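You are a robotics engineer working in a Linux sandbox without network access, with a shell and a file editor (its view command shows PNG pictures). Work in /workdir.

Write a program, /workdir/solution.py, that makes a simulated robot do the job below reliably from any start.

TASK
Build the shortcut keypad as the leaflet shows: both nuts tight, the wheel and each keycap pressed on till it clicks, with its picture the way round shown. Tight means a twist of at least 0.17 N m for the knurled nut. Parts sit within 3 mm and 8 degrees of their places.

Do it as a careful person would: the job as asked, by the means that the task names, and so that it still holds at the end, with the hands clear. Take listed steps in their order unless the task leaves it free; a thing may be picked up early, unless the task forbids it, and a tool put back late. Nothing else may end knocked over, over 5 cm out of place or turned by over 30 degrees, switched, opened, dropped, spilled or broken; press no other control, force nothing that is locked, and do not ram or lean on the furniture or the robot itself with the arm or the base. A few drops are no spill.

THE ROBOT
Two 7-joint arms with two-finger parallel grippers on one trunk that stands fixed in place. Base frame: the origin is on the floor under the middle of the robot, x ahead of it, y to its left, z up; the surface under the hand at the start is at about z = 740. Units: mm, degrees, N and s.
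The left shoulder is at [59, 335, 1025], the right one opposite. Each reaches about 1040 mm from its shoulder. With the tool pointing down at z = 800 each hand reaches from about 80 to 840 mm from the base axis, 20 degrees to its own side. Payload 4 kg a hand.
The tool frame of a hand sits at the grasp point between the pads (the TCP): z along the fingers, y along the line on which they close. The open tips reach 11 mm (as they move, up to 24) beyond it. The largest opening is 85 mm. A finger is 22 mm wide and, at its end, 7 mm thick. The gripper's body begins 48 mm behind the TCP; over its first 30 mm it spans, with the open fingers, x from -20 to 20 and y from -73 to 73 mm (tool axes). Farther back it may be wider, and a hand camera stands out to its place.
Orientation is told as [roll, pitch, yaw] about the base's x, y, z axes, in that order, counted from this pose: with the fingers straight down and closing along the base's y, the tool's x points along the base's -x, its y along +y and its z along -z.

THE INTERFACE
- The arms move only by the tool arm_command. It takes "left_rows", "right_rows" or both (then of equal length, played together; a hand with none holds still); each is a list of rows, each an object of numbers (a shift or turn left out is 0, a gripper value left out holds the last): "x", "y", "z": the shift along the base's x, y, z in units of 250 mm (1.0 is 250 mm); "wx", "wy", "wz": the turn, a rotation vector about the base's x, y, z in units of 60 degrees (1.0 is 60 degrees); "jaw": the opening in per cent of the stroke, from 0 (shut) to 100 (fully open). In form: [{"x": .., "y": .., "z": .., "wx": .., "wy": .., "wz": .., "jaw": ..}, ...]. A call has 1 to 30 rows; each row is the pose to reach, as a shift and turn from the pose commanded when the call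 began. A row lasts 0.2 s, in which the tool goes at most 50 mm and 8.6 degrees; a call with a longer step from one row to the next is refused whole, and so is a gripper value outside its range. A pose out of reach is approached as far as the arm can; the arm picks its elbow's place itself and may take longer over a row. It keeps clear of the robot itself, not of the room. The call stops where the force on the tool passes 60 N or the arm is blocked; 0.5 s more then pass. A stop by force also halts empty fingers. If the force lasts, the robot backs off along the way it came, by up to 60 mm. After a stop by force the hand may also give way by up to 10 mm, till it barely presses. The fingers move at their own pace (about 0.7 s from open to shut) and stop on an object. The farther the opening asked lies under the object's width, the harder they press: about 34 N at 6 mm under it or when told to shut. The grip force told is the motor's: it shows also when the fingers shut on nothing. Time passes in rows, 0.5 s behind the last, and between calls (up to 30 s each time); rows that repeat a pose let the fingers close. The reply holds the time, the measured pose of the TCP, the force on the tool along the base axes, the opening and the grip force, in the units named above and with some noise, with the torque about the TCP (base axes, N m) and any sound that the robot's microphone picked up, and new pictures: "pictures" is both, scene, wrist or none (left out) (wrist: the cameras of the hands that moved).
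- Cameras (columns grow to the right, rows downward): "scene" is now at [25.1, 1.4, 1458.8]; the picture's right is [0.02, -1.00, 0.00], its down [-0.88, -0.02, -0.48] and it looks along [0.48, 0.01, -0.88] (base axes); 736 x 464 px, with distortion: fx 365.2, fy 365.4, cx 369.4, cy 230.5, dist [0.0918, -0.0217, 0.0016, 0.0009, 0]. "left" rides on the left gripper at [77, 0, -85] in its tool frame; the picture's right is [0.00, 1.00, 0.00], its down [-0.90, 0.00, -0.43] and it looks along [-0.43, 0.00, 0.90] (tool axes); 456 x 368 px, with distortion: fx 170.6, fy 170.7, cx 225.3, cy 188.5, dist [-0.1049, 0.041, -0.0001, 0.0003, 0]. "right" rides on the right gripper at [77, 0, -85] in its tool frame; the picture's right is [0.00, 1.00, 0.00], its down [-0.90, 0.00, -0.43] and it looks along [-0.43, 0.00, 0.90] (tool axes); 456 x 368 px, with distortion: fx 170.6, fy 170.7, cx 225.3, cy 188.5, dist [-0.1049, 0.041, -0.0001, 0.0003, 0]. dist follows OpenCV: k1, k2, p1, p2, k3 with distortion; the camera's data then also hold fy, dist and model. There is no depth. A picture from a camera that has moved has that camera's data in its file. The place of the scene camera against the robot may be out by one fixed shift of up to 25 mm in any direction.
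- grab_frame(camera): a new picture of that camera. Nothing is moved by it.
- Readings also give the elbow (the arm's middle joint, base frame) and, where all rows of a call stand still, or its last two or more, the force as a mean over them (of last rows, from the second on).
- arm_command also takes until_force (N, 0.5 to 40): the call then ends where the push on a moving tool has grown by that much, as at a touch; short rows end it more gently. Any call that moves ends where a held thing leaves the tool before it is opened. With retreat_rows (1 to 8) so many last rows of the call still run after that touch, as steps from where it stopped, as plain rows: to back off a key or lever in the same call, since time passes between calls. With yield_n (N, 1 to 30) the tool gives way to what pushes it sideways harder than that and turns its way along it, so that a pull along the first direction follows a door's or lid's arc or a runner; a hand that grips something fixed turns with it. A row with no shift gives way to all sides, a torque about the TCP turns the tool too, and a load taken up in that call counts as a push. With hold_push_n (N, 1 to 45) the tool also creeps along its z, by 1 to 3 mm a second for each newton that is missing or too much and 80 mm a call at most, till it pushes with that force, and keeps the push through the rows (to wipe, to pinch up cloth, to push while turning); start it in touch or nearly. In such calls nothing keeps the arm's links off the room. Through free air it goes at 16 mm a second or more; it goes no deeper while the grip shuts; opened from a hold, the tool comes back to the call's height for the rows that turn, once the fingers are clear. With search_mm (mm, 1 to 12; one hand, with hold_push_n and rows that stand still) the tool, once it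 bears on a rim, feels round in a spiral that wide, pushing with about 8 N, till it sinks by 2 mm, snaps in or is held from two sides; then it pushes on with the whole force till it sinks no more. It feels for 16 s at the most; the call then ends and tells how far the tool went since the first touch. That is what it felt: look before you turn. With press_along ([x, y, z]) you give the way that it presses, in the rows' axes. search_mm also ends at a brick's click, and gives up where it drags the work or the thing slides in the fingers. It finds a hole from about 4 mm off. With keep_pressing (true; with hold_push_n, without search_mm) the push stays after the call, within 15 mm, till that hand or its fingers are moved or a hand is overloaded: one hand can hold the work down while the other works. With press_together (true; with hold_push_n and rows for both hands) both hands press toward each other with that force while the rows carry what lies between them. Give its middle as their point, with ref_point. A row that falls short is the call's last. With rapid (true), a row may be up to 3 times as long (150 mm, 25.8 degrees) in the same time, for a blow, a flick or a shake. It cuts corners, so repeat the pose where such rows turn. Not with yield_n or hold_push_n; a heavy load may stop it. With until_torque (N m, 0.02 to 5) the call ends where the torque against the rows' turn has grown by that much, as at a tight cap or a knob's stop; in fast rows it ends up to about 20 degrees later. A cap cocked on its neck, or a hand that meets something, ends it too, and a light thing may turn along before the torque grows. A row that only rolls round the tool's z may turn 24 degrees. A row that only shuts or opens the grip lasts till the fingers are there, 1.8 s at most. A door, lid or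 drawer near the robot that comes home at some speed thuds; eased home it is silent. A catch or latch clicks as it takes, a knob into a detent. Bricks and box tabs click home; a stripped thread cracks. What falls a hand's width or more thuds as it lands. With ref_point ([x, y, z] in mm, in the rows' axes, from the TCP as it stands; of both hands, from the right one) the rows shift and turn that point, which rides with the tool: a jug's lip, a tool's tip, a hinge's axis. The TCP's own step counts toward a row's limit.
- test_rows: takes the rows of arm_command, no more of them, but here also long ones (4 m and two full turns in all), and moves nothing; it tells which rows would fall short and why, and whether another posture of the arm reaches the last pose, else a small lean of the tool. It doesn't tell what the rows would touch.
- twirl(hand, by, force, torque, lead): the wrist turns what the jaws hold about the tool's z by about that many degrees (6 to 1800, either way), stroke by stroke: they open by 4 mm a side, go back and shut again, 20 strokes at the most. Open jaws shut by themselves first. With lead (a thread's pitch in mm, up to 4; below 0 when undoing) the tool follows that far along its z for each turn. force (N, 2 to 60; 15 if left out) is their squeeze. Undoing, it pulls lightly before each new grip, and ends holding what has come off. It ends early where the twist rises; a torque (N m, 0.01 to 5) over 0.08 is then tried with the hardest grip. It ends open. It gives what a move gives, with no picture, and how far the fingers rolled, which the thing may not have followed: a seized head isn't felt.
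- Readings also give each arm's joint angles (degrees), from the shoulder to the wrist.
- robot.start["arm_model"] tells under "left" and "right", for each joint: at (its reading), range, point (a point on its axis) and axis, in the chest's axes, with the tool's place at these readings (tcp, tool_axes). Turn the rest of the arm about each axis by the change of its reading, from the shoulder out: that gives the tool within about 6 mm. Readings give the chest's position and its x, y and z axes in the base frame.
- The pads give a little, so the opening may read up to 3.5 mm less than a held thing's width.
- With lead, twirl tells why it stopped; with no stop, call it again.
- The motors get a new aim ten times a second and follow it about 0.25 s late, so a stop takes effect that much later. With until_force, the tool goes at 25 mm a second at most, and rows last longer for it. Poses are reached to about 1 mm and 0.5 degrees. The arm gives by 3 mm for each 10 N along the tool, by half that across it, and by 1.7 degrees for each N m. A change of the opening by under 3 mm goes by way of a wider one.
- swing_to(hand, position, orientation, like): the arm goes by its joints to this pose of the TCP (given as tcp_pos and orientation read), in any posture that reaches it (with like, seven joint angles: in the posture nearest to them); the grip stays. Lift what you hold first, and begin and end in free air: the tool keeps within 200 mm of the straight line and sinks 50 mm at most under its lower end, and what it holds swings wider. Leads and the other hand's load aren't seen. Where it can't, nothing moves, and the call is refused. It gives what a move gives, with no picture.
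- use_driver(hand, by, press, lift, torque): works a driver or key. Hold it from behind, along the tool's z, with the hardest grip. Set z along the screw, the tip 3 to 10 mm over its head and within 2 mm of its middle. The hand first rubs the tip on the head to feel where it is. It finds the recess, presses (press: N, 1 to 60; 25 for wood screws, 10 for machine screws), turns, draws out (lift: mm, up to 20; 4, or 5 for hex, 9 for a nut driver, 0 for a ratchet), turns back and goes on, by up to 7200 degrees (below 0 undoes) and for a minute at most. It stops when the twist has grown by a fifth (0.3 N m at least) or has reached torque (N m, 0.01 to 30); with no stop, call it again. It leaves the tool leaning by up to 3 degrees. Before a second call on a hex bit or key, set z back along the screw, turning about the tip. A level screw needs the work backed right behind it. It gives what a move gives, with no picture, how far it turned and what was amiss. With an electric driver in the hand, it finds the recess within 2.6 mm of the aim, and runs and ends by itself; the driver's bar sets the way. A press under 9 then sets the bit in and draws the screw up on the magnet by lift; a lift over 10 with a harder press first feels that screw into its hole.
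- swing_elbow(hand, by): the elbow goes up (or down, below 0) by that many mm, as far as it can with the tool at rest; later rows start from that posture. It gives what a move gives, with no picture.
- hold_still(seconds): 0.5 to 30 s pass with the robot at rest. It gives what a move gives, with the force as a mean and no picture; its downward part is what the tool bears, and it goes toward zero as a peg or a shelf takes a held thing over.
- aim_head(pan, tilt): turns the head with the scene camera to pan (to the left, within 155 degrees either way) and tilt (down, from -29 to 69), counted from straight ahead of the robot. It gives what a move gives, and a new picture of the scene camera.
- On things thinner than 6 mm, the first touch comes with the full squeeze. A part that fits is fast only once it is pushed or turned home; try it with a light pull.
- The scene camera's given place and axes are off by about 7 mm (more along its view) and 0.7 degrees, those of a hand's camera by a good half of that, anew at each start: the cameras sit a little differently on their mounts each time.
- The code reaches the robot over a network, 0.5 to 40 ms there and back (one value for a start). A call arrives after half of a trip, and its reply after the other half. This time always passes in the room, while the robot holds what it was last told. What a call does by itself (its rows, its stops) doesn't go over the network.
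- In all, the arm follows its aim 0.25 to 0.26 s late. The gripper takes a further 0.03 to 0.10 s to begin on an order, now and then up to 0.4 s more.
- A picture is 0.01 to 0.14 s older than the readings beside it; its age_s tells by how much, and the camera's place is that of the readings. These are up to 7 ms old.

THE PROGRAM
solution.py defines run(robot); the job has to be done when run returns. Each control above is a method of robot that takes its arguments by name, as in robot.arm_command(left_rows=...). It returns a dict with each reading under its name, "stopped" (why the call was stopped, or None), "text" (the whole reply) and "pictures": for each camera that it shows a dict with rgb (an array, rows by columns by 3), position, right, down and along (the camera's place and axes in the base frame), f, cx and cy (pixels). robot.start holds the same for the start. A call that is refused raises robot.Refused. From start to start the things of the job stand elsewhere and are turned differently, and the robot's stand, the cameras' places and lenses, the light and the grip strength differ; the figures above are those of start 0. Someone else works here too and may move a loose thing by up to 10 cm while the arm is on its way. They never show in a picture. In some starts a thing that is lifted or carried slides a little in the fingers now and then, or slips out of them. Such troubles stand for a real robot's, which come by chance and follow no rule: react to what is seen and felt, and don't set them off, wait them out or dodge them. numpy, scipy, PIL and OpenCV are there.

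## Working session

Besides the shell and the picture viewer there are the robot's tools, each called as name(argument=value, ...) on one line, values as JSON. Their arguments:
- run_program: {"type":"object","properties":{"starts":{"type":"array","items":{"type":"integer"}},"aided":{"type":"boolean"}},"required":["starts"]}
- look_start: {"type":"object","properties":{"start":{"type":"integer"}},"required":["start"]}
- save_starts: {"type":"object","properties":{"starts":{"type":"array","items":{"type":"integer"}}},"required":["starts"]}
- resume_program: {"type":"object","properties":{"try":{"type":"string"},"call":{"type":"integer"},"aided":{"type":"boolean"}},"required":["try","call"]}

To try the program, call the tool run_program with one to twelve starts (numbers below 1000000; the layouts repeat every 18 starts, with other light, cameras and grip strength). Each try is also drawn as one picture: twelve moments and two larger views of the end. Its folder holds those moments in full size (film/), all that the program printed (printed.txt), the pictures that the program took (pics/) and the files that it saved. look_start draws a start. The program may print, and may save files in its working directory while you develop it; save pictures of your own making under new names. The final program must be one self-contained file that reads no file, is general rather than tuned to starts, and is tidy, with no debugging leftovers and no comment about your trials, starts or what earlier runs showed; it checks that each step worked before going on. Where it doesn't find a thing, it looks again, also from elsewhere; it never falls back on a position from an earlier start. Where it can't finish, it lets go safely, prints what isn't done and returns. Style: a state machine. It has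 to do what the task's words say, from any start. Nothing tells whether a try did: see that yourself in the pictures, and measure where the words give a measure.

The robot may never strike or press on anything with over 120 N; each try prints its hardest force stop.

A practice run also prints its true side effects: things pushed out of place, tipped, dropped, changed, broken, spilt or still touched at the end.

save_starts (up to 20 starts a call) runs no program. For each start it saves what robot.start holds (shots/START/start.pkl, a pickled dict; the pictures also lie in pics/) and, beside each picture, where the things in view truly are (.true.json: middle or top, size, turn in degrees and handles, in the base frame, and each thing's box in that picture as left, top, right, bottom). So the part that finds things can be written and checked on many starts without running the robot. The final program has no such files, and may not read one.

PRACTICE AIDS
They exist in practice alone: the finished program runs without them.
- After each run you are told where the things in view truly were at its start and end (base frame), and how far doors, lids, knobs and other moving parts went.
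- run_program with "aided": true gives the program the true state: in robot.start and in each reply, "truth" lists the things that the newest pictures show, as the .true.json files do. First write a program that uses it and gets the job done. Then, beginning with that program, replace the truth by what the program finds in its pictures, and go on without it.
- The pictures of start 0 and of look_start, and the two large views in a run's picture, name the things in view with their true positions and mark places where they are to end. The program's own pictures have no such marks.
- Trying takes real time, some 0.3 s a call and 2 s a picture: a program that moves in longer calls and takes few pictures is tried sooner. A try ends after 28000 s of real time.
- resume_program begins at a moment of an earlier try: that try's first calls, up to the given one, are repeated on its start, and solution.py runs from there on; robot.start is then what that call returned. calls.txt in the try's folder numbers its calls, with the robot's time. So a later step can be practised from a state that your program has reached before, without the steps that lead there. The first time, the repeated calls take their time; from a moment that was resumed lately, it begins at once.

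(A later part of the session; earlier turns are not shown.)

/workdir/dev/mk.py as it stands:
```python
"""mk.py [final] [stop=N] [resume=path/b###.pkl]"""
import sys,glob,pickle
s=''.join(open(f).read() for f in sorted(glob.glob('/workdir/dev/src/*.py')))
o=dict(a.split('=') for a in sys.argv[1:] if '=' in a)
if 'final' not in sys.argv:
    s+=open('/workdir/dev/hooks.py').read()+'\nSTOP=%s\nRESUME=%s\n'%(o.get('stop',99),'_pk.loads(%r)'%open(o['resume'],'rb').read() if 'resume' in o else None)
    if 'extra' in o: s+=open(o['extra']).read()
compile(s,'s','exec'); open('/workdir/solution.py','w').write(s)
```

```bash
cd /workdir/dev; cat src/35_find.py src/40_survey.py
```

```text
FLAT = ("x", "y", "yaw")
FREE = (*FLAT, "z", "pitch", "roll")
NUDGES = [(0, 0, 0, 0), (2, 2, 0, 1), (2, -2, 0, -1), (-2, 2, 0, -1), (-2, -2, 0, 1)]


def changed(pose, axes, amounts):
    return pose @ frame(**dict(zip(axes, amounts)))


def tints(rgb):
    """Lightness, redness and yellowness on a logarithmic scale."""
    return np.log(rgb + 8) @ np.array([LIGHT, RED, YELLOW], np.float32).T


def shades(view, kind, points):
    """The picture at these points, in the contrast that suits a part, about its mean."""
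    rgb = view.colours(points)
    rgb = np.log(rgb + 8) if kind.coloured else 2 * np.sqrt(rgb / (np.median(rgb) + 8))
    return ((rgb - rgb.mean((0, 1))) @ kind.contrast).astype(np.float32)


def painted(kind, points, blur):
    shade = np.zeros(points.shape[:2])
    step = norm(points[1, 0] - points[0, 0])
    for value, shape in kind.pattern:
        shade += (value - shade) * np.clip(0.5 - shape(points) / step, 0, 1)
    return gaussian_filter(shade, blur / step).astype(np.float32)


def peaks(score, spacing, least):
    """Indices of the local maxima above a least score, the best first."""
    found = np.argwhere((score == maximum_filter(score, spacing)) & (score > least))
    return sorted(map(tuple, found), key=lambda index: -score[index])


def correlation(image, seen, pattern, weight):
    """The normalised correlation of a weighted pattern with what is seen of an image."""
    weight = weight / weight.sum()
    share = cv2.matchTemplate(seen, weight, cv2.TM_CCORR).clip(0.01)
    a, b, aa, bb, ab = (
        cv2.matchTemplate(seen * image ** i, weight * pattern ** j, cv2.TM_CCORR) / share
        for i, j in ((1, 0), (0, 1), (2, 0), (0, 2), (1, 1)))
    spread = np.sqrt((np.abs(aa - a * a) + 0.03 ** 2) * np.maximum(bb - b * b, 0.03))
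    return (ab - a * b) / spread * np.interp(share, [0.3, 0.6, 1], [0, 0.85, 1])


def match(view, kind, around, radius, step, yaws):
    """Slides and turns a part's pattern about a pose; gives (correlation, pose), the best first."""
    half_x, half_y, height = kind.face
    span = np.hypot(half_x, half_y) + step
    patch = lattice(span, span, step)
    window = (np.clip(0.5 + (half_x - np.abs(patch[..., 0])) / step, 0, 1)
              * np.clip(0.5 + (half_y - np.abs(patch[..., 1])) / step, 0, 1))
    stencil = np.dstack([painted(kind, patch, max(0.85, 0.6 * step)), window]).astype(np.float32)
    middle = len(patch) // 2
    grid = lattice(*(np.broadcast_to(radius, 2) + span), step)
    points = moved(around @ frame(z=height), grid)
    image, seen = shades(view, kind, points), view.sees(points).astype(np.float32)
    best, best_yaw = -1.0, 0.0
    for yaw in yaws:
        turn = cv2.getRotationMatrix2D((middle, middle), float(yaw), 1)
        pattern, weight = cv2.split(cv2.warpAffine(stencil, turn, stencil.shape[:2]))
        score = correlation(image, seen, pattern, weight)
        best, best_yaw = np.maximum(best, score), np.where(score > best, yaw, best_yaw)
    return [(best[i], around @ frame(*grid[middle:, middle:][i], best_yaw[i]))
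            for i in peaks(best, int(half_y / step) * 2 + 1, 0.4)[:12]]


def align(view, kind, pose):
    """Shifts, lifts and tilts a pose until the part's face looks most like its pattern."""
    step = kind.face[1] / 18
    patch = lattice(*kind.face[:2], step) + [0, 0, kind.face[2]]

    def standard(image):
        values = gaussian_filter(image, blur)[seen]
        return (values - values.mean()) / (norm(values - values.mean()) + 1e-6)

    for blur in np.linspace(2.5, 0.8, 12):
        seen = view.sees(moved(pose, patch))
        if seen.mean() < 0.3:
            break
        here, *near = (standard(shades(view, kind, moved(changed(pose, FREE, nudge), patch)))
                       for nudge in np.eye(7, 6, -1) / 2)
        slopes, error = 2 * (near - here), standard(painted(kind, patch, 0.7)) - here
        change = np.linalg.solve(slopes @ slopes.T + 1e-5 * np.eye(6), slopes @ error)
        pose = changed(pose, FREE, change)
    return pose


class Edges:
    """The strongest colour steps within reach pixels of a part's visible rims."""

    def __init__(self, view, kind, pose, reach):
        rims = np.vstack(kind.rims)
        number = np.concatenate([np.full(len(rim), i) for i, rim in enumerate(kind.rims)])
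        seen = view.sees(moved(pose, rims[:, :3]))
        seen &= ~screened(rims[:, :3], moved(inv(pose), view.pose[:3, 3]), kind.blocks)
        if seen.sum() < 14:
            raise Setback(f"too little of the {kind.name} is in view")
        self.view, self.points, number = view, rims[seen, :3], number[seen]
        pixels = view.pixels(moved(pose, self.points))
        along = view.pixels(moved(pose, self.points + 0.1 * rims[seen, 3:])) - pixels
        along /= norm(along, axis=1, keepdims=True) + 1e-12
        self.across = along[:, ::-1] * [-1, 1]

        offsets = np.arange(-reach - 1, reach + 1.01, 0.25)
        lines = pixels[:, None] + offsets[:, None] * self.across[:, None]
        profile = np.mean([view.sample(lines + s * along[:, None]) for s in (-0.8, 0, 0.8)], 0)
        slope = 4 * norm(gaussian_filter1d(profile, 2.4, axis=1, order=1, mode="nearest"), axis=2)
        crest = (slope == maximum_filter(slope, (1, 3))) & (np.abs(offsets) <= reach)
        pick = (crest * slope * np.exp(-0.5 * (offsets / reach) ** 2)).argmax(1)
        a, b, c = (slope[np.arange(len(pick)), pick + i] for i in (-1, 0, 1))
        offset = offsets[pick] + 0.125 * (a - c) / np.minimum(a - 2 * b + c, -1e-6) * crest.any(1)
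        self.found = pixels + offset[:, None] * self.across
        self.strength = crest.any(1) * b / (b + 5)

        # Rims that run side by side in the picture cannot be told apart and count for less.
        i, j = cKDTree(pixels).query_pairs(3.0, output_type="ndarray").T
        twins = (number[i] != number[j]) & (np.abs((along[i] * along[j]).sum(1)) > 0.8)
        self.trust = np.ones(len(pixels))
        self.trust[np.r_[i[twins], j[twins]]] = 0.3
        self.ways = rims[seen, 3:5].T ** 2 + 1e-3

    def distances(self, pose):
        return ((self.view.pixels(moved(pose, self.points)) - self.found) * self.across).sum(1)

    def misfit(self, pose):
        return self.distances(pose) * self.strength * self.trust

    def support(self, pose):
        """From 0 to 1: how much of the rims, along and across the part, lies on clear edges."""
        hits = self.strength * np.exp(-self.distances(pose) ** 2)
        return np.sqrt(np.prod([np.average(hits, weights=self.trust * way) for way in self.ways]))


def solve(misfit, count, reach):
    """The small corrections that bring a misfit in pixels to its least, outliers aside."""
    return least_squares(lambda v: np.r_[misfit(v), 0.02 * v], np.zeros(count), loss="cauchy",
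                         f_scale=max(0.2, reach / 8), max_nfev=15).x


def refine(view, kind, pose, free=FLAT):
    """Fits a part that lies close to a pose; gives (quality from 0 to 1, pose)."""
    if not kind.rims:
        found = match(view, kind, pose, 1.6, 0.2, np.arange(-9, 9.1, 1.5))
        return (2 * found[0][0] - 1.2, found[0][1]) if found else (0.0, pose)
    free = [axis for axis in free if kind.period or axis != "yaw"]
    try:
        for reach in (5, 3, 2, 1.5) if kind.long else (2, 1.5, 1.5):
            edges = Edges(view, kind, pose, reach)
            change = solve(lambda v: edges.misfit(changed(pose, free, v)), len(free), reach)
            pose = changed(pose, free, change)
    except Setback:
        return 0.0, pose
    return edges.support(pose), pose


def right_colour(view, kind, pose, score):
    """Whether a keycap's colour, set against the picture's mostly grey middle, is the right one.

    White says little, so a doubtful white cap must also be lighter than all around it."""
    if "keycap" not in kind.name:
        return True
    grey = np.median(tints(view.rgb[20:200:4, ::4]), (0, 1))
    face, beyond = (tints(view.colours(moved(pose @ frame(z=kind.face[2]), points)))
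                    for points in (lattice(7, 7, 1), round_rim(0, 0, 36, 0)[None, :, :3]))
    if kind.tint[0] > 0 and score < 0.91 and pose[2, 3] < 20:
        if np.percentile(beyond[..., 0], 88) > np.median(face[:, [0, -1], 0]) - 0.15:
            return False
    errors = [norm((face.mean((0, 1)) - grey - cap.tint)[1:]) for cap in (kind, *CAPS)]
    return errors[0] < min(errors) + 0.2


def fits(view, kind, around, radius, sway=180.0, free=FLAT, heights=(0,)):
    """(quality, pose) of all that passes for a part within radius mm and sway degrees of a pose."""
    step, stride = (2.0, 3.0) if kind.long else (1.0, 6.0) if kind is BATTERY else (0.8, 10.0)
    count = int(min(sway, kind.period / 2) / stride)
    yaws = np.arange(-count, count + 1) * stride
    for height in heights:
        found = match(view, kind, frame(z=height) @ around, radius, step, yaws)
        for score, rough in found[:4]:
            if free is FREE:
                guesses = [align(view, kind, rough)]
            elif kind.long:
                guesses = [rough @ frame(*nudge) for nudge in NUDGES if score > found[0][0] - 0.15]
            elif score > 0.55 and right_colour(view, kind, rough, score):
                guesses = [rough]
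            else:
                continue
            for quality, pose in (refine(view, kind, guess, free) for guess in guesses):
                if quality > kind.least:
                    yield quality + score / 4, pose


def unrivalled(view, kind, quality, top):
    """Whether no other small part fits better than that with its top at this pose."""
    rivals = [] if kind.blocks else CAPS + [WHEEL] * (kind.toppled and kind.tint[2] > 0.3)
    return all(fit[0] < quality for other in rivals if other.name != kind.name
               for fit in fits(view, other, top @ frame(z=-other.face[2]), 5))


def best_fit(view, candidates):
    """(kind, pose) of the best of these (quality, pose, kind) that has no rival; None if none."""
    for quality, pose, kind in sorted(candidates, key=lambda fit: -fit[0]):
        if unrivalled(view, kind, quality, pose @ frame(z=kind.face[2])):
            return kind, pose
    return None, None


def find(view, kind, *where):
    return best_fit(view, [(*fit, kind) for fit in fits(view, kind, *where)])[1]


def find_fallen(view, part, around, keypad):
    """(kind, pose) of a part that may have toppled, or have come to lie on top of others."""
    around, candidates = level(around, 0), []
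    free, heights = (FREE, (5, 20, 35)) if part.blocks else (FLAT, {NUT.seat, part.seat + 2})
    for kind in (part, *TOPPLED.get(part, ())):
        doubt = 0.05 * kind.toppled
        for quality, pose in fits(view, kind, around, 110):
            meant = part is NUT and bool(kind.rims) and apart(pose, around) < 30    # of the two
            candidates.append((quality - doubt + 0.3 * meant, pose, kind))
        for quality, pose in fits(view, kind, around, 70, 180, free, heights):
            borne = (np.abs((inv(keypad) @ pose)[:2, 3]) < [98, 32]).all()
            distinct = quality > 0.82 or kind.coloured      # the keypad has grey squares too
            if pose[2, 3] > 0 and not lies_flat(pose) and (part.blocks or borne and distinct):
                candidates.append((quality - doubt - 0.04, pose, kind))
    return best_fit(view, candidates)


def in_place(view, keypad, kind, place):
    """Whether a part is on its place. A long one is seen as the keypad's top, and a nut is felt."""
    if kind.long or kind is NUT:
        return True
    seat = keypad @ frame(*place, kind.seat)
    return any(agree(pose, seat, 3, 8) for _, pose in fits(view, kind, seat, 5, 10))


def mount_correction(sightings, kind):
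    """How a hand's camera sits off its assumed place, from (view, pose) sightings of one part.

    Gives that correction, the part's pose and the least support among the views."""
    edges = [Edges(view, kind, pose, 1.5) for view, pose in sightings]
    correction, pose = np.eye(4), level(sightings[0][1], 0)

    def apparent(view, change):
        camera = view.pose @ correction @ frame(*change[:6])
        return view.pose @ inv(camera) @ pose @ frame(change[6], change[7], 0, change[8])

    def misfit(change):
        return np.concatenate([e.misfit(apparent(e.view, change)) for e in edges])

    for reach in (40, 8, 2, 1.5, 1.5):
        change = solve(misfit, 9, reach)
        seen = [apparent(e.view, change) for e in edges]
        correction = correction @ frame(*change[:6])
        pose = pose @ frame(change[6], change[7], 0, change[8])
        if reach < 10:
            edges = [Edges(e.view, kind, place, min(reach, 2)) for e, place in zip(edges, seen)]
    return correction, pose, min(e.support(place) for e, place in zip(edges, seen))


# ---------------------------------------------------------------- the table from above

FIELD = frame(480, -20)         # the middle of what is searched, and its half length and width
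FIELD_SIZE = (330, 560)


def camera_pose(picture):
    pose = frame(*(np.array(picture["position"]) - [0, 0, TABLE]))
    u, _, v = np.linalg.svd(np.c_[picture["right"], picture["down"], picture["along"]])
    pose[:3, :3] = u @ v
    return pose


class Survey:
    """What the head camera shows: the bare table, the leaflet, the larger parts, small spots."""

    def __init__(self, view, wanted):
        """Wanted maps each larger part that is to be found to its last known pose, or to None."""
        self.view = view
        self.points = moved(FIELD, lattice(*FIELD_SIZE, 2))
        self.tint = tints(view.colours(self.points))
        self.leaflet = self.find_leaflet()
        view.screens = [(pose, [block(0, 0, 436, 313, -20, 5)]) for pose, _ in self.leaflet]
        smooth, self.table = self.find_table()
        self.parts = {}
        for kind, known in wanted.items():
            pose = self.find_part(kind, known)
            if pose is not None:
                self.parts[kind] = pose
                view.screens.append((pose, np.array(kind.blocks) + [[-5, -5, -1], [5, 5, 0]]))
        self.open = self.table & view.sees(self.points)
        self.bare = self.open & smooth
        self.margin = distance_transform_edt(self.open, 2)
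        self.room = distance_transform_edt(self.bare, 2)
        self.inland = distance_transform_edt(self.table, 2)
        self.spots = self.find_spots()

    def find_leaflet(self):
        """The leaflet as a list of solids, empty if it is not seen."""
        found = match(self.view, LEAFLET, frame(720), (200, 300), 4, np.arange(-120, -59, 2))
        refined = [refine(self.view, LEAFLET, pose @ frame(x)) for _, pose in found[:3]
                   for x in (-36, -18, 0, 18, 36)]
        quality, pose = max(refined, key=lambda fit: fit[0], default=(0, None))
        return [(pose @ SHEET, [block(0, 0, 420, 297, -20, 0)])] if quality > 0.3 else []

    def find_table(self):
        """Masks of what is grey and smooth, and of the table top with all that lies on it."""
        tint = gaussian_filter(self.tint, (1.2, 1.2, 0))
        middle = norm(self.points[..., :2] - [450, 0], axis=2) < 180
        grey = norm((tint - np.median(tint[middle], 0))[..., 1:], axis=2) < 0.12
        even = norm(np.dstack(np.gradient(tint, axis=(0, 1))), axis=2) < 0.032
        smooth = binary_opening(grey & even & self.view.sees(self.points), np.ones((5, 5)))
        patches = label(smooth)[0]
        main = patches == 1 + np.bincount(patches[middle], minlength=2)[1:].argmax()
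        if main.sum() < 5000:
            raise Setback("the table is not seen")
        outline = cv2.convexHull(np.argwhere(main)[:, ::-1])
        return smooth, cv2.fillConvexPoly(np.zeros(main.shape, np.uint8), outline, 1) > 0

    def find_part(self, kind, known):
        step, stride = (4, 6) if kind.long else (2.5, 12)
        if known is None:
            found = match(self.view, kind, FIELD, FIELD_SIZE, step, range(0, kind.period, stride))
        else:
            found = match(self.view, kind, known, 110, step, range(-18, 19, stride))
        found = [pose for _, pose in found if self.value(self.table, pose[:3, 3])]
        refined = [fit for pose in found[:3]
                   for fit in match(self.view, kind, pose, 6, 1.5, range(-5, 6))]
        return max(refined + [(0.6, known)], key=lambda fit: fit[0])[1]

    def find_spots(self):
        """(pose, tint) of everything small that stands out from the table around it."""
        weight = self.bare[..., None] + 1e-4
        ground = gaussian_filter(self.tint * weight, (7, 7, 0)) / gaussian_filter(weight, (7, 7, 0))
        relief = (self.tint - ground) * self.open[..., None]
        strength = gaussian_filter(norm(relief * [1.7, 1, 1], axis=2), 3)
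        colour = gaussian_filter(relief, (2.5, 2.5, 0))
        eye = self.view.pose[:3, 3]
        middles = self.points + (eye - self.points) * 8 / eye[2]
        return [(frame(*middles[i][:2]), colour[i]) for i in peaks(strength, 11, 0.17)
                if self.margin[i] > 9]

    def value(self, layer, points):
        """What a map of the table holds at these points."""
        index = np.rint((points[..., :2] - self.points[0, 0, :2]) / 2).astype(int)
        index = index.clip(0, np.array(layer.shape) - 1)
        return layer[index[..., 0], index[..., 1]]
```

```bash
cd /workdir/dev; cat src/50_hand.py src/55_plan.py; python3 mk.py final; cp /workdir/solution.py /workdir/dev/final_049.py; cp -r src src_049
```

```text
# ---------------------------------------------------------------- the arms

MOUNT = frame(-77, 0, 85, yaw=90, roll=154.55)
TRAVEL = 92.0       # TCP height at which fingers and load clear the finished keypad
GIVE = 0.5          # mm by which the arm yields to each N along the tool


def overhang(opening):
    """How far the fingertips reach beyond the TCP."""
    return float(np.interp(opening, [0, 22, 35, 48, 58, 72, 85],
                           [24.0, 23.9, 23.0, 21.3, 19.3, 15.6, 10.8]))


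def hand_blocks(opening):
    """What the gripper hides from its own camera."""
    blocks = [block(0, 0, 50, 150, 45, 80)]
    for side in (-1, 1):
        blocks += [block(0, side * (opening / 2 + 8), 24, 15, -overhang(opening) - 1, 20),
                   block(0, side * (opening / 2 + 24), 40, 50, 32 - overhang(opening), 50)]
    return blocks


def hand_balls(opening):
    """Balls that enclose the fingers, the gripper, its camera and the wrist."""
    tip = -overhang(opening)
    balls = [(0, 0, z, 46) for z in range(95, 340, 30)]
    balls += [(-77, y, 98, 26) for y in (-35, 0, 35)]
    for side in (-1, 1):
        balls += [(0, side * 48, z, 26) for z in (52, 72)]
        for x in (-7, 0, 7):
            balls += [(x, side * (opening / 2 + r), tip + z, r)
                      for z, r in ((4, 4), (11, 4), (19, 5), (28, 6), (38, 8), (50, 14))]
    return np.array(balls, float)


class Hand:
    """One arm. It scatters about its aim, the more the faster it goes, so the aim is tracked."""

    def __init__(self, robot, side):
        self.robot, self.side = robot, side
        self.sign = 1 if side == "left" else -1
        self.shoulder = np.array([59, 335 * self.sign, 285])
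        self.rest = frame(400, 420 * self.sign, 280, 80 * self.sign)
        self.mount, self.calibrated = MOUNT, False
        self.clicked = False        # a part was heard to go home, and not to come off again
        self.read(robot.start)
        self.aim, self.doubt = self.pose[:3, 3].copy(), 1.0

    def read(self, reply):
        x, y, z = reply[self.side + "_tcp_pos"]
        roll, pitch, yaw = reply[self.side + "_orientation"]
        self.pose = frame(x, y, z - TABLE, yaw, pitch, roll)
        rough = self.neutral((x, y)) - self.sign * reply[self.side + "_joint angles"][6]
        self.yaw = rough + wrap(yaw - rough)
        self.opening = reply[self.side + "_grip_width"]
        self.push = reply[self.side + "_force"][2]
        self.twist = reply[self.side + "_ft_torque"][2]
        self.gripping = reply[self.side + "_grasp_force"] > 5
        self.stopped = reply["stopped"] or ""
        heard = " ".join(re.findall("^heard.*", reply["text"], re.MULTILINE))
        for sound in re.findall("snap|click|pop", heard):
            self.clicked = sound != "pop"

    def stretch(self, pose):
        """How far the wrist is from the shoulder in this pose."""
        return norm(moved(pose, [0, 0, 309.5]) - self.shoulder)

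    def reaches(self, pose):
        return 243 < self.stretch(pose) < 721

    def neutral(self, place):
        """The yaw at which the last joint is in the middle of its range at this place."""
        x, y = place[0] - self.shoulder[0], place[1] - self.shoulder[1]
        return np.degrees(np.arctan2(y, x)) + 165 * self.sign

    def wound(self, pose):
        """How far the last joint is from the middle of its range in this pose."""
        return wrap(heading(pose) - self.neutral(pose[:2, 3]))

    def winding(self, pose):
        """How far the last joint has to turn on the way to this pose."""
        return abs(self.wound(pose) - self.wound(self.pose))

    def play(self, steps, jaw=None, **options):
        """Runs rows given as (shift in mm, rotation vector in degrees); jaw is in mm."""
        steps = np.array(steps, float)
        rows = [dict(zip(("x", "y", "z", "wx", "wy", "wz"), step))
                for step in (steps / [250, 250, 250, 60, 60, 60]).tolist()]
        if jaw is not None:
            rows[0]["jaw"] = float(np.clip(jaw / 0.85, 0, 100))
        carrying, width = self.gripping and jaw is None, self.opening
        reply = self.robot.arm_command(**{self.side + "_rows": rows}, **options)
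        self.read(reply)

        self.aim = self.aim + steps[-1, :3]
        miss = self.pose[:3, 3] - self.aim - [0, 0, GIVE * self.push * (abs(self.push) > 2)]
        stride = norm(np.diff(steps[:, :3], axis=0, prepend=0), axis=1)[-1]
        scatter = 0.45 + min(stride, 8 if "until_force" in options else 50) / 18
        if "until_force" in options and self.stopped or "hold_push_n" in options:
            self.aim[2], miss[2] = self.aim[2] + miss[2], 0
        if re.search("the measured one|short by", reply["text"]) or norm(miss) > 3 + 4 * scatter:
            self.aim, self.doubt = self.aim + miss, scatter ** 2
        elif stride > 0.3 and "hold_push_n" not in options:
            gain = self.doubt / (self.doubt + scatter ** 2)
            self.aim, self.doubt = self.aim + gain * miss, (1 - gain) * self.doubt + 0.03
        lost = not self.gripping or self.opening < width - 4 or "left the tool" in self.stopped
        if carrying and lost:
            self.gripping = False
            raise Setback("the part slipped out of the fingers")

    def stay(self, rows=1, jaw=None, **options):
        self.play(np.zeros((rows, 6)), jaw, **options)

    def move(self, goal, pace=25.0, **options):
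        """A short straight move, at most pace mm in a row."""
        step = np.r_[goal[:3, 3] - self.aim, turn_between(self.pose, goal)]
        count = min(int(max(norm(step[:3]) / pace, norm(step[3:]) / 8.4)) + 1, 30)
        self.play(np.linspace(0, 1, count + 1)[1:, None] * step, **options)

    def to_height(self, z, pace=25.0, **options):
        goal = self.pose.copy()
        goal[:3, 3] = *self.aim[:2], z
        self.move(goal, pace, **options)

    def roll(self, angle, stride, **options):
        count = max(int(np.ceil(abs(angle) / stride)), 1)
        self.play(np.linspace(0, 1, count + 1)[1:, None] * [0, 0, 0, 0, 0, angle], **options)

    def stir(self, radius, force):
        """Pushes lightly and rubs in a spiral, out and back, so that a part finds its way in."""
        phase = np.linspace(0, 1, 31)[1:]
        spiral = radius * np.sin(np.pi * phase) * np.exp(8j * np.pi * phase)
        self.play(np.c_[spiral.real, spiral.imag, np.zeros((30, 4))], hold_push_n=force)

    def course(self, corners, pivot, pace=48.0, swing=23.0):
        """Stations (x, y, z, yaw) from here by way of corners; the wrist rolls at number pivot."""
        places = [self.aim] + [pose[:3, 3] for pose in corners]
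        marks = [np.r_[place, self.yaw - self.neutral(self.aim)] for place in places[:pivot + 1]]
        marks += [np.r_[place, self.wound(corners[-1])] for place in places[pivot:]]
        stations = [np.r_[self.aim, self.yaw]]
        for a, b in zip(marks, marks[1:]):
            length = norm(b[:3] - a[:3])
            for count in range(int(length / pace) + 1, 100):
                leg = np.linspace(a, b, count + 1)
                leg[:, 3] += self.neutral(leg.T)
                if np.abs(np.diff(leg[:, 3])).max() < (8.4 if length else swing):
                    break
            stations += list(leg[1:])
        return np.array(stations)

    def follow(self, stations, jaw=None):
        for first in range(0, len(stations) - 1, 30):
            steps = stations[first + 1:first + 31] - stations[first]
            self.play(np.insert(steps, [3, 3], 0, axis=1), jaw)
            if self.stopped:
                raise Setback(f"the {self.side} hand was stopped on its way")
        if norm(self.pose[:3, 3] - stations[-1, :3]) > 14 or abs(self.yaw - stations[-1, 3]) > 4:
            raise Setback(f"the {self.side} hand fell short of its goal")

    def look(self):
        """A picture from the hand, once the arm has come to rest."""
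        self.stay()
        picture = self.robot.grab_frame(camera=self.side)["pictures"][self.side]
        return View(picture, self.pose @ self.mount, [(self.pose, hand_blocks(self.opening))])


# ---------------------------------------------------------------- planning

SLACK = 9.0         # how much wider than a part the fingers open
NARROW = 4.0        # the least room that a hand needs beside anything tall
DETOUR = 6.0        # the strain at which it is better to set a part aside and take it anew
LOW = 28.0          # the height at which a load clears the loose parts,
HIGH = 53.0         # and at which it clears the keypad
STOOPS = (15, 30)   # the leans of a hand that takes a part at the edge of its reach
TIP = (-30, 50)     # the leans with which it takes a toppled part and puts it down again

# A hand's yaw and pitch against a part, and how far from the usual place it takes hold.
Grip = namedtuple("Grip", "turn lean shift", defaults=(0, 0))


def hold(kind, turn, lean=0, shift=0):
    """The pose of a hand that holds a part, in the part's frame. Leaning lifts the camera."""
    x, width, tips = kind.grip
    tips += 11 * abs(np.sin(np.radians(lean)))
    return frame(x + shift, 0, tips, turn, lean) @ frame(z=overhang(width))


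def hover(kind, pose, grip):
    """The upright pose from which a hand looks at a part before it takes it."""
    overhead = kind.toppled and not kind.rims       # an outline is seen best from straight above
    ahead = 70 if overhead else 3 * max(grip.lean, 0)
    return level(pose @ hold(kind, grip.turn), TRAVEL + pose[2, 3]) @ frame(ahead)


def loaded(kind):
    """Balls that enclose a hand and the part between its fingers."""
    load = [(x, y, -12, 24) for x in range(-78, 79, 26) for y in (-12, 12) if kind.long]
    return np.vstack([hand_balls(kind.grip[1] + SLACK), *load])


def cheapest(options):
    """Of tuples that begin with a cost, the one that costs least; None if none is possible."""
    best = min(options, key=lambda option: option[0], default=(np.inf,))
    return best if best[0] < np.inf else None


class Planner:
    """Chooses hands, grips, places and routes on a surveyed table."""

    def __init__(self, hands, scene=None):
        self.hands, self.scene, self.tall = hands, scene, []
        if scene is not None:
            across = scene.points[scene.table][:, 1]
            beside = [block(500, y, 1200, 400, -100, 200)       # furniture may flank the table
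                      for y in (across.max() + 235, across.min() - 235)]
            self.tall = scene.leaflet + [(np.eye(4), beside)]

    def strain(self, hand, pose, balls):
        """How awkward a pose is for a hand: 0 if it is easy, infinite if it cannot be taken."""
        clear = gap(pose, balls, self.tall) if hand.reaches(pose) else 0
        if clear < NARROW:
            return np.inf
        wound = hand.sign * hand.wound(pose)
        least, most = (-150, 60) if tilt(pose) < 40 else (-75, -75)
        return (max(least - wound, wound - most, 0) / 60 + max(hand.stretch(pose) - 674, 0) / 50
                + max(-hand.sign * pose[1, 3] - 220, 0) / 8 + max(45 - clear, 0) / 6)

    def clearest(self, courses, balls):
        """The first of these courses that keeps well clear of all that is tall, else the best."""
        best = (NARROW, None)
        for stations in courses:
            gaps = [gap(frame(*station), balls, self.tall) for station in stations]
            if min(gaps) > min(35, gaps[0] - 2, gaps[-1] - 2):
                return stations
            best = max(best, (min(gaps), stations), key=lambda option: option[0])
        if best[1] is None:
            raise Setback("there is no clear way past the leaflet")
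        return best[1]

    def route(self, hand, goal, balls):
        """A short course to a goal."""
        here = frame(*hand.aim)
        top = max(here[2, 3], goal[2, 3])
        hub = frame(400, np.clip((here[1, 3] + goal[1, 3]) / 2, -180, 180), top)
        ways = [([goal], 0), ([goal], 1), ([hub, goal], 1)]
        ways += [([level(here, z), level(goal, z), goal], 1) for z in (top, 330)]
        ways += [([end @ frame(yaw=yaw) @ frame(130), goal], 1)
                 for end in (here, goal) for yaw in range(0, 360, 45)]
        return self.clearest((hand.course(way, pivot) for way, pivot in ways
                              if all(map(hand.reaches, way[:-1]))), balls)

    def haul(self, hand, kind, held, goal, keypad):
        """A low course that keeps a load over bare table, where a fall does the least harm."""
        scene = self.scene
        over_keypad = (np.abs(moved(inv(keypad), scene.points)[..., :2]) < [103, 37]).all(-1)
        harm = 0.15 + (scene.room < 6) + 4 * over_keypad + 8 * (scene.inland < 20)
        load = moved(held, lattice(kind.size[0] / 2 + 8, kind.size[1] / 2 + 8, 8)) @ [1, 1j, 0]

        def below(layer, stations):
            x, y, _, yaw = stations.T[..., None]
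            points = x + 1j * y + np.exp(1j * np.radians(yaw)) * load.ravel()
            return scene.value(layer, np.dstack([points.real, points.imag])).max(1)

        def risk(stations):
            strides = norm(np.diff(stations, axis=0) * [1, 1, 0, 0.5], axis=1)
            return below(harm, stations)[1:] @ strides

        middle = (hand.aim + goal[:3, 3]) / 2
        corners = [keypad @ frame(x, y) for x, y in product((-135, 135), (-65, 65))]
        ways = [[frame(*middle + shift)] for shift in lattice(150, 150, 50).reshape(-1, 3)]
        courses = [hand.course([level(pose, hand.aim[2]) for pose in (*way, goal)], pivot, 24, 8.4)
                   for way in [[], *ways, *permutations(corners, 2)] if all(map(hand.reaches, way))
                   for pivot in range(len(way) + 2)]
        for stations in courses:
            crossing = maximum_filter(below(over_keypad, stations), 3)
            stations[:, 2] = np.where(crossing, HIGH, LOW) - held[2, 3]
        return self.clearest(sorted(courses, key=risk), loaded(kind))

    def approach(self, hand, kind, over, keypad, tried):
        """(cost, lookout, brink): poses beside the keypad to see it from and to cross over from.

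        Lookouts that have been tried before, or that lie over loose parts, are avoided."""
        x, y, z = moved(inv(keypad), over[:3, 3])
        balls, options = loaded(kind), []
        for side, yaw, ahead in product((-1, 1), (0, 180), (45, 20, 0)):
            beside = side * (46 + 0.7 * kind.size[1])
            lookout = keypad @ frame(0, beside, z, yaw) @ frame(ahead)
            brink = frame(*moved(keypad, [x, beside, z]), heading(over))
            cost = self.strain(hand, lookout, balls) + self.strain(hand, brink, balls)
            cost += sum(agree(lookout, other, 12, 20) for other in tried)
            cost += any((np.abs((inv(lookout) @ spot)[:2, 3]) < kind.face[:2]).all()
                        for spot, _ in self.scene.spots)
            cost += apart(lookout, hand.pose) / 200 + norm(turn_between(lookout, over)) / 60
            options.append((cost - side * y / 10 - ahead / 30, lookout, brink))
        return cheapest(options)

    def viewpoint(self, spot):
        """(cost, hand, pose) from which a spot on the table is seen well."""
        balls = hand_balls(70)
        poses = [(frame(*spot[:2, 3], TRAVEL, yaw) @ frame(ahead), cost)
                 for yaw in range(0, 360, 20) for ahead, cost in ((40, 0), (0, 2), (90, 2))]
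        return cheapest((cost + self.strain(hand, pose, balls) + apart(pose, hand.pose) / 500
                         + hand.winding(pose) / 300 - hand.calibrated, hand, pose)
                        for hand, (pose, cost) in product(self.hands, poses))

    def tour(self, hand, part):
        """Poses that show a long part to a hand from all sides."""
        balls, poses = hand_balls(85), []
        for wound, side, height in ((-150, 50, 95), (-65, -50, 150), (20, 50, 150), (100, -50, 95)):
            middle = frame(*part[:2, 3], 0, hand.neutral(part[:2, 3]) + wound * hand.sign)
            options = [middle @ frame(x, y, z) for z, x, y in
                       product((height, height + 50), (40, 10, 80), (side, -side, 0))]
            poses += [pose for pose in options if self.strain(hand, pose, balls) < np.inf
                      and gap(pose, balls, self.tall) > 45][:1]
        return poses

    def goal(self, hand, kind, turn, place):
        """(cost, yaw): the best way round to put a held part on its place."""
        if kind in CAPS and turn % 180:
            return None
        step = 30 if kind is NUT else 360 if kind in CAPS or kind is PLATE else 180
        first, balls = 0 if kind.period else -turn, loaded(kind)
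        return cheapest((self.strain(hand, place @ frame(yaw=yaw) @ hold(kind, turn), balls), yaw)
                        for yaw in range(first, first + 360, step))

    def neighbours(self, kind, pose):
        """The solids around a part, shifted by what the survey is out at the part itself."""
        parts, spots = self.scene.parts, [spot for spot, _ in self.scene.spots]
        own = parts.get(kind, min(spots, key=lambda spot: apart(spot, pose), default=pose))
        shift = frame(*(pose - own)[:2, 3]) if apart(own, pose) < 24 else np.eye(4)
        solids = [(there, other.blocks) for other, there in parts.items() if other is not kind]
        solids += [(spot, [block(0, 0, 14, 14, 0, 16)]) for spot in spots if apart(spot, pose) > 24]
        return [(shift @ there, blocks) for there, blocks in solids]

    def grip(self, kind, pose, place, tried=(), hands=None):
        """(cost, hand, grip): the best way to take a part that is to go to a place, if any.

        Grasps that put the fingers where they have been before are avoided."""
        around = self.neighbours(kind, pose)
        balls, options = hand_balls(kind.grip[1] + SLACK), []
        turns = range(0, 360, 90 if kind in CAPS else 180 if kind.period else 30)
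        leans = (0, STOOPS[0]) if kind.long else (0, *STOOPS)
        grips = [Grip(turn, lean) for turn, lean in product(turns, leans)]
        grips += [Grip(turn, 0, shift) for turn, shift in product(turns, kind.shifts)]
        for hand, grip in product(hands or self.hands, grips + [Grip(0, TIP[0])] * kind.toppled):
            grasp, above = pose @ hold(kind, *grip), hover(kind, pose, grip)
            cost = DETOUR + grip.lean / 5 + abs(grip.shift) / 40 if grip.lean != TIP[0] else 0
            if cost == DETOUR and place is not None:
                cost = min(cost, (self.goal(hand, kind, grip.turn, place) or [DETOUR])[0])
            cost += max(self.strain(hand, grasp, balls), self.strain(hand, above, balls))
            cost += max(8 - gap(grasp, balls, around), 0) * 0.8
            cost += sum(4 - yaw / 360 for other, yaw in product(tried, (0, 180))
                        if agree(grasp, other @ frame(yaw=yaw), 15, 40))
            cost += (apart(grasp, hand.pose) + hand.winding(grasp)) / 400
            options.append((cost, hand, grip))
        return cheapest(options)

    def stroke(self, hand, pose):
        """The widest clear sweep of the wrist about a pose at its neutral yaw: (from, to)."""
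        angles = np.arange(-155, 101, 15) * hand.sign
        balls = loaded(NUT)
        clear = np.array([gap(pose @ frame(yaw=angle), balls, self.tall) for angle in angles])
        runs = label(clear >= min(30, np.median(clear)))[0]
        widest = angles[runs == 1 + np.bincount(runs)[1:].argmax()]
        return widest.max(), widest.min()

    def awkwardness(self, kind, pose):
        """The strain for both hands of working on a part that lies at a pose."""
        places = [KEYS[0], KEYS[4], (50, 17), (50, -17)] if kind.grip is CASE.grip else [(0, 0)]
        balls = hand_balls(30)
        return max(min(self.strain(hand, pose @ frame(*place) @ hold(kind, turn), balls)
                       for turn in (0, 180))
                   for hand, place in product(self.hands, places))

    def free_places(self, kind):
        """Poses on the bare table where both hands can work on a part, the handiest first."""
        scene, room = self.scene, self.scene.room
        outline = box_rim(0, 0, *kind.size[:2], 0)[::3, :3]
        middles = scene.points[::8, ::8][room[::8, ::8] > kind.size[1] / 2 + 12]
        spots = np.array([spot[:3, 3] for spot, _ in scene.spots] + [(0, 0, 0)])
        options = []
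        for middle, yaw in product(middles[np.abs(middles[:, 1]) < 200], range(0, 180, 30)):
            pose = frame(*middle, yaw)
            rim = moved(pose, outline)
            free = min(scene.value(room, rim).min(), norm(rim[:, None] - spots, axis=2).min() - 14)
            if free > 12:
                options.append((norm(middle[:2] - [430, 0]) / 12 - min(free, 30), pose))
        options.sort(key=lambda option: option[0])
        return (pose for _, pose in options if self.awkwardness(kind, pose) < 0.5)
```

```bash
cd /workdir/dev; python3 mk.py; tail -3 /workdir/solution.py; df -h /workdir | tail -1; du -sh /workdir/runs
```

```text
STOP=99
RESUME=None
/dev/vda        252G  8.7G   73G  11% /
7.3G	/workdir/runs
```

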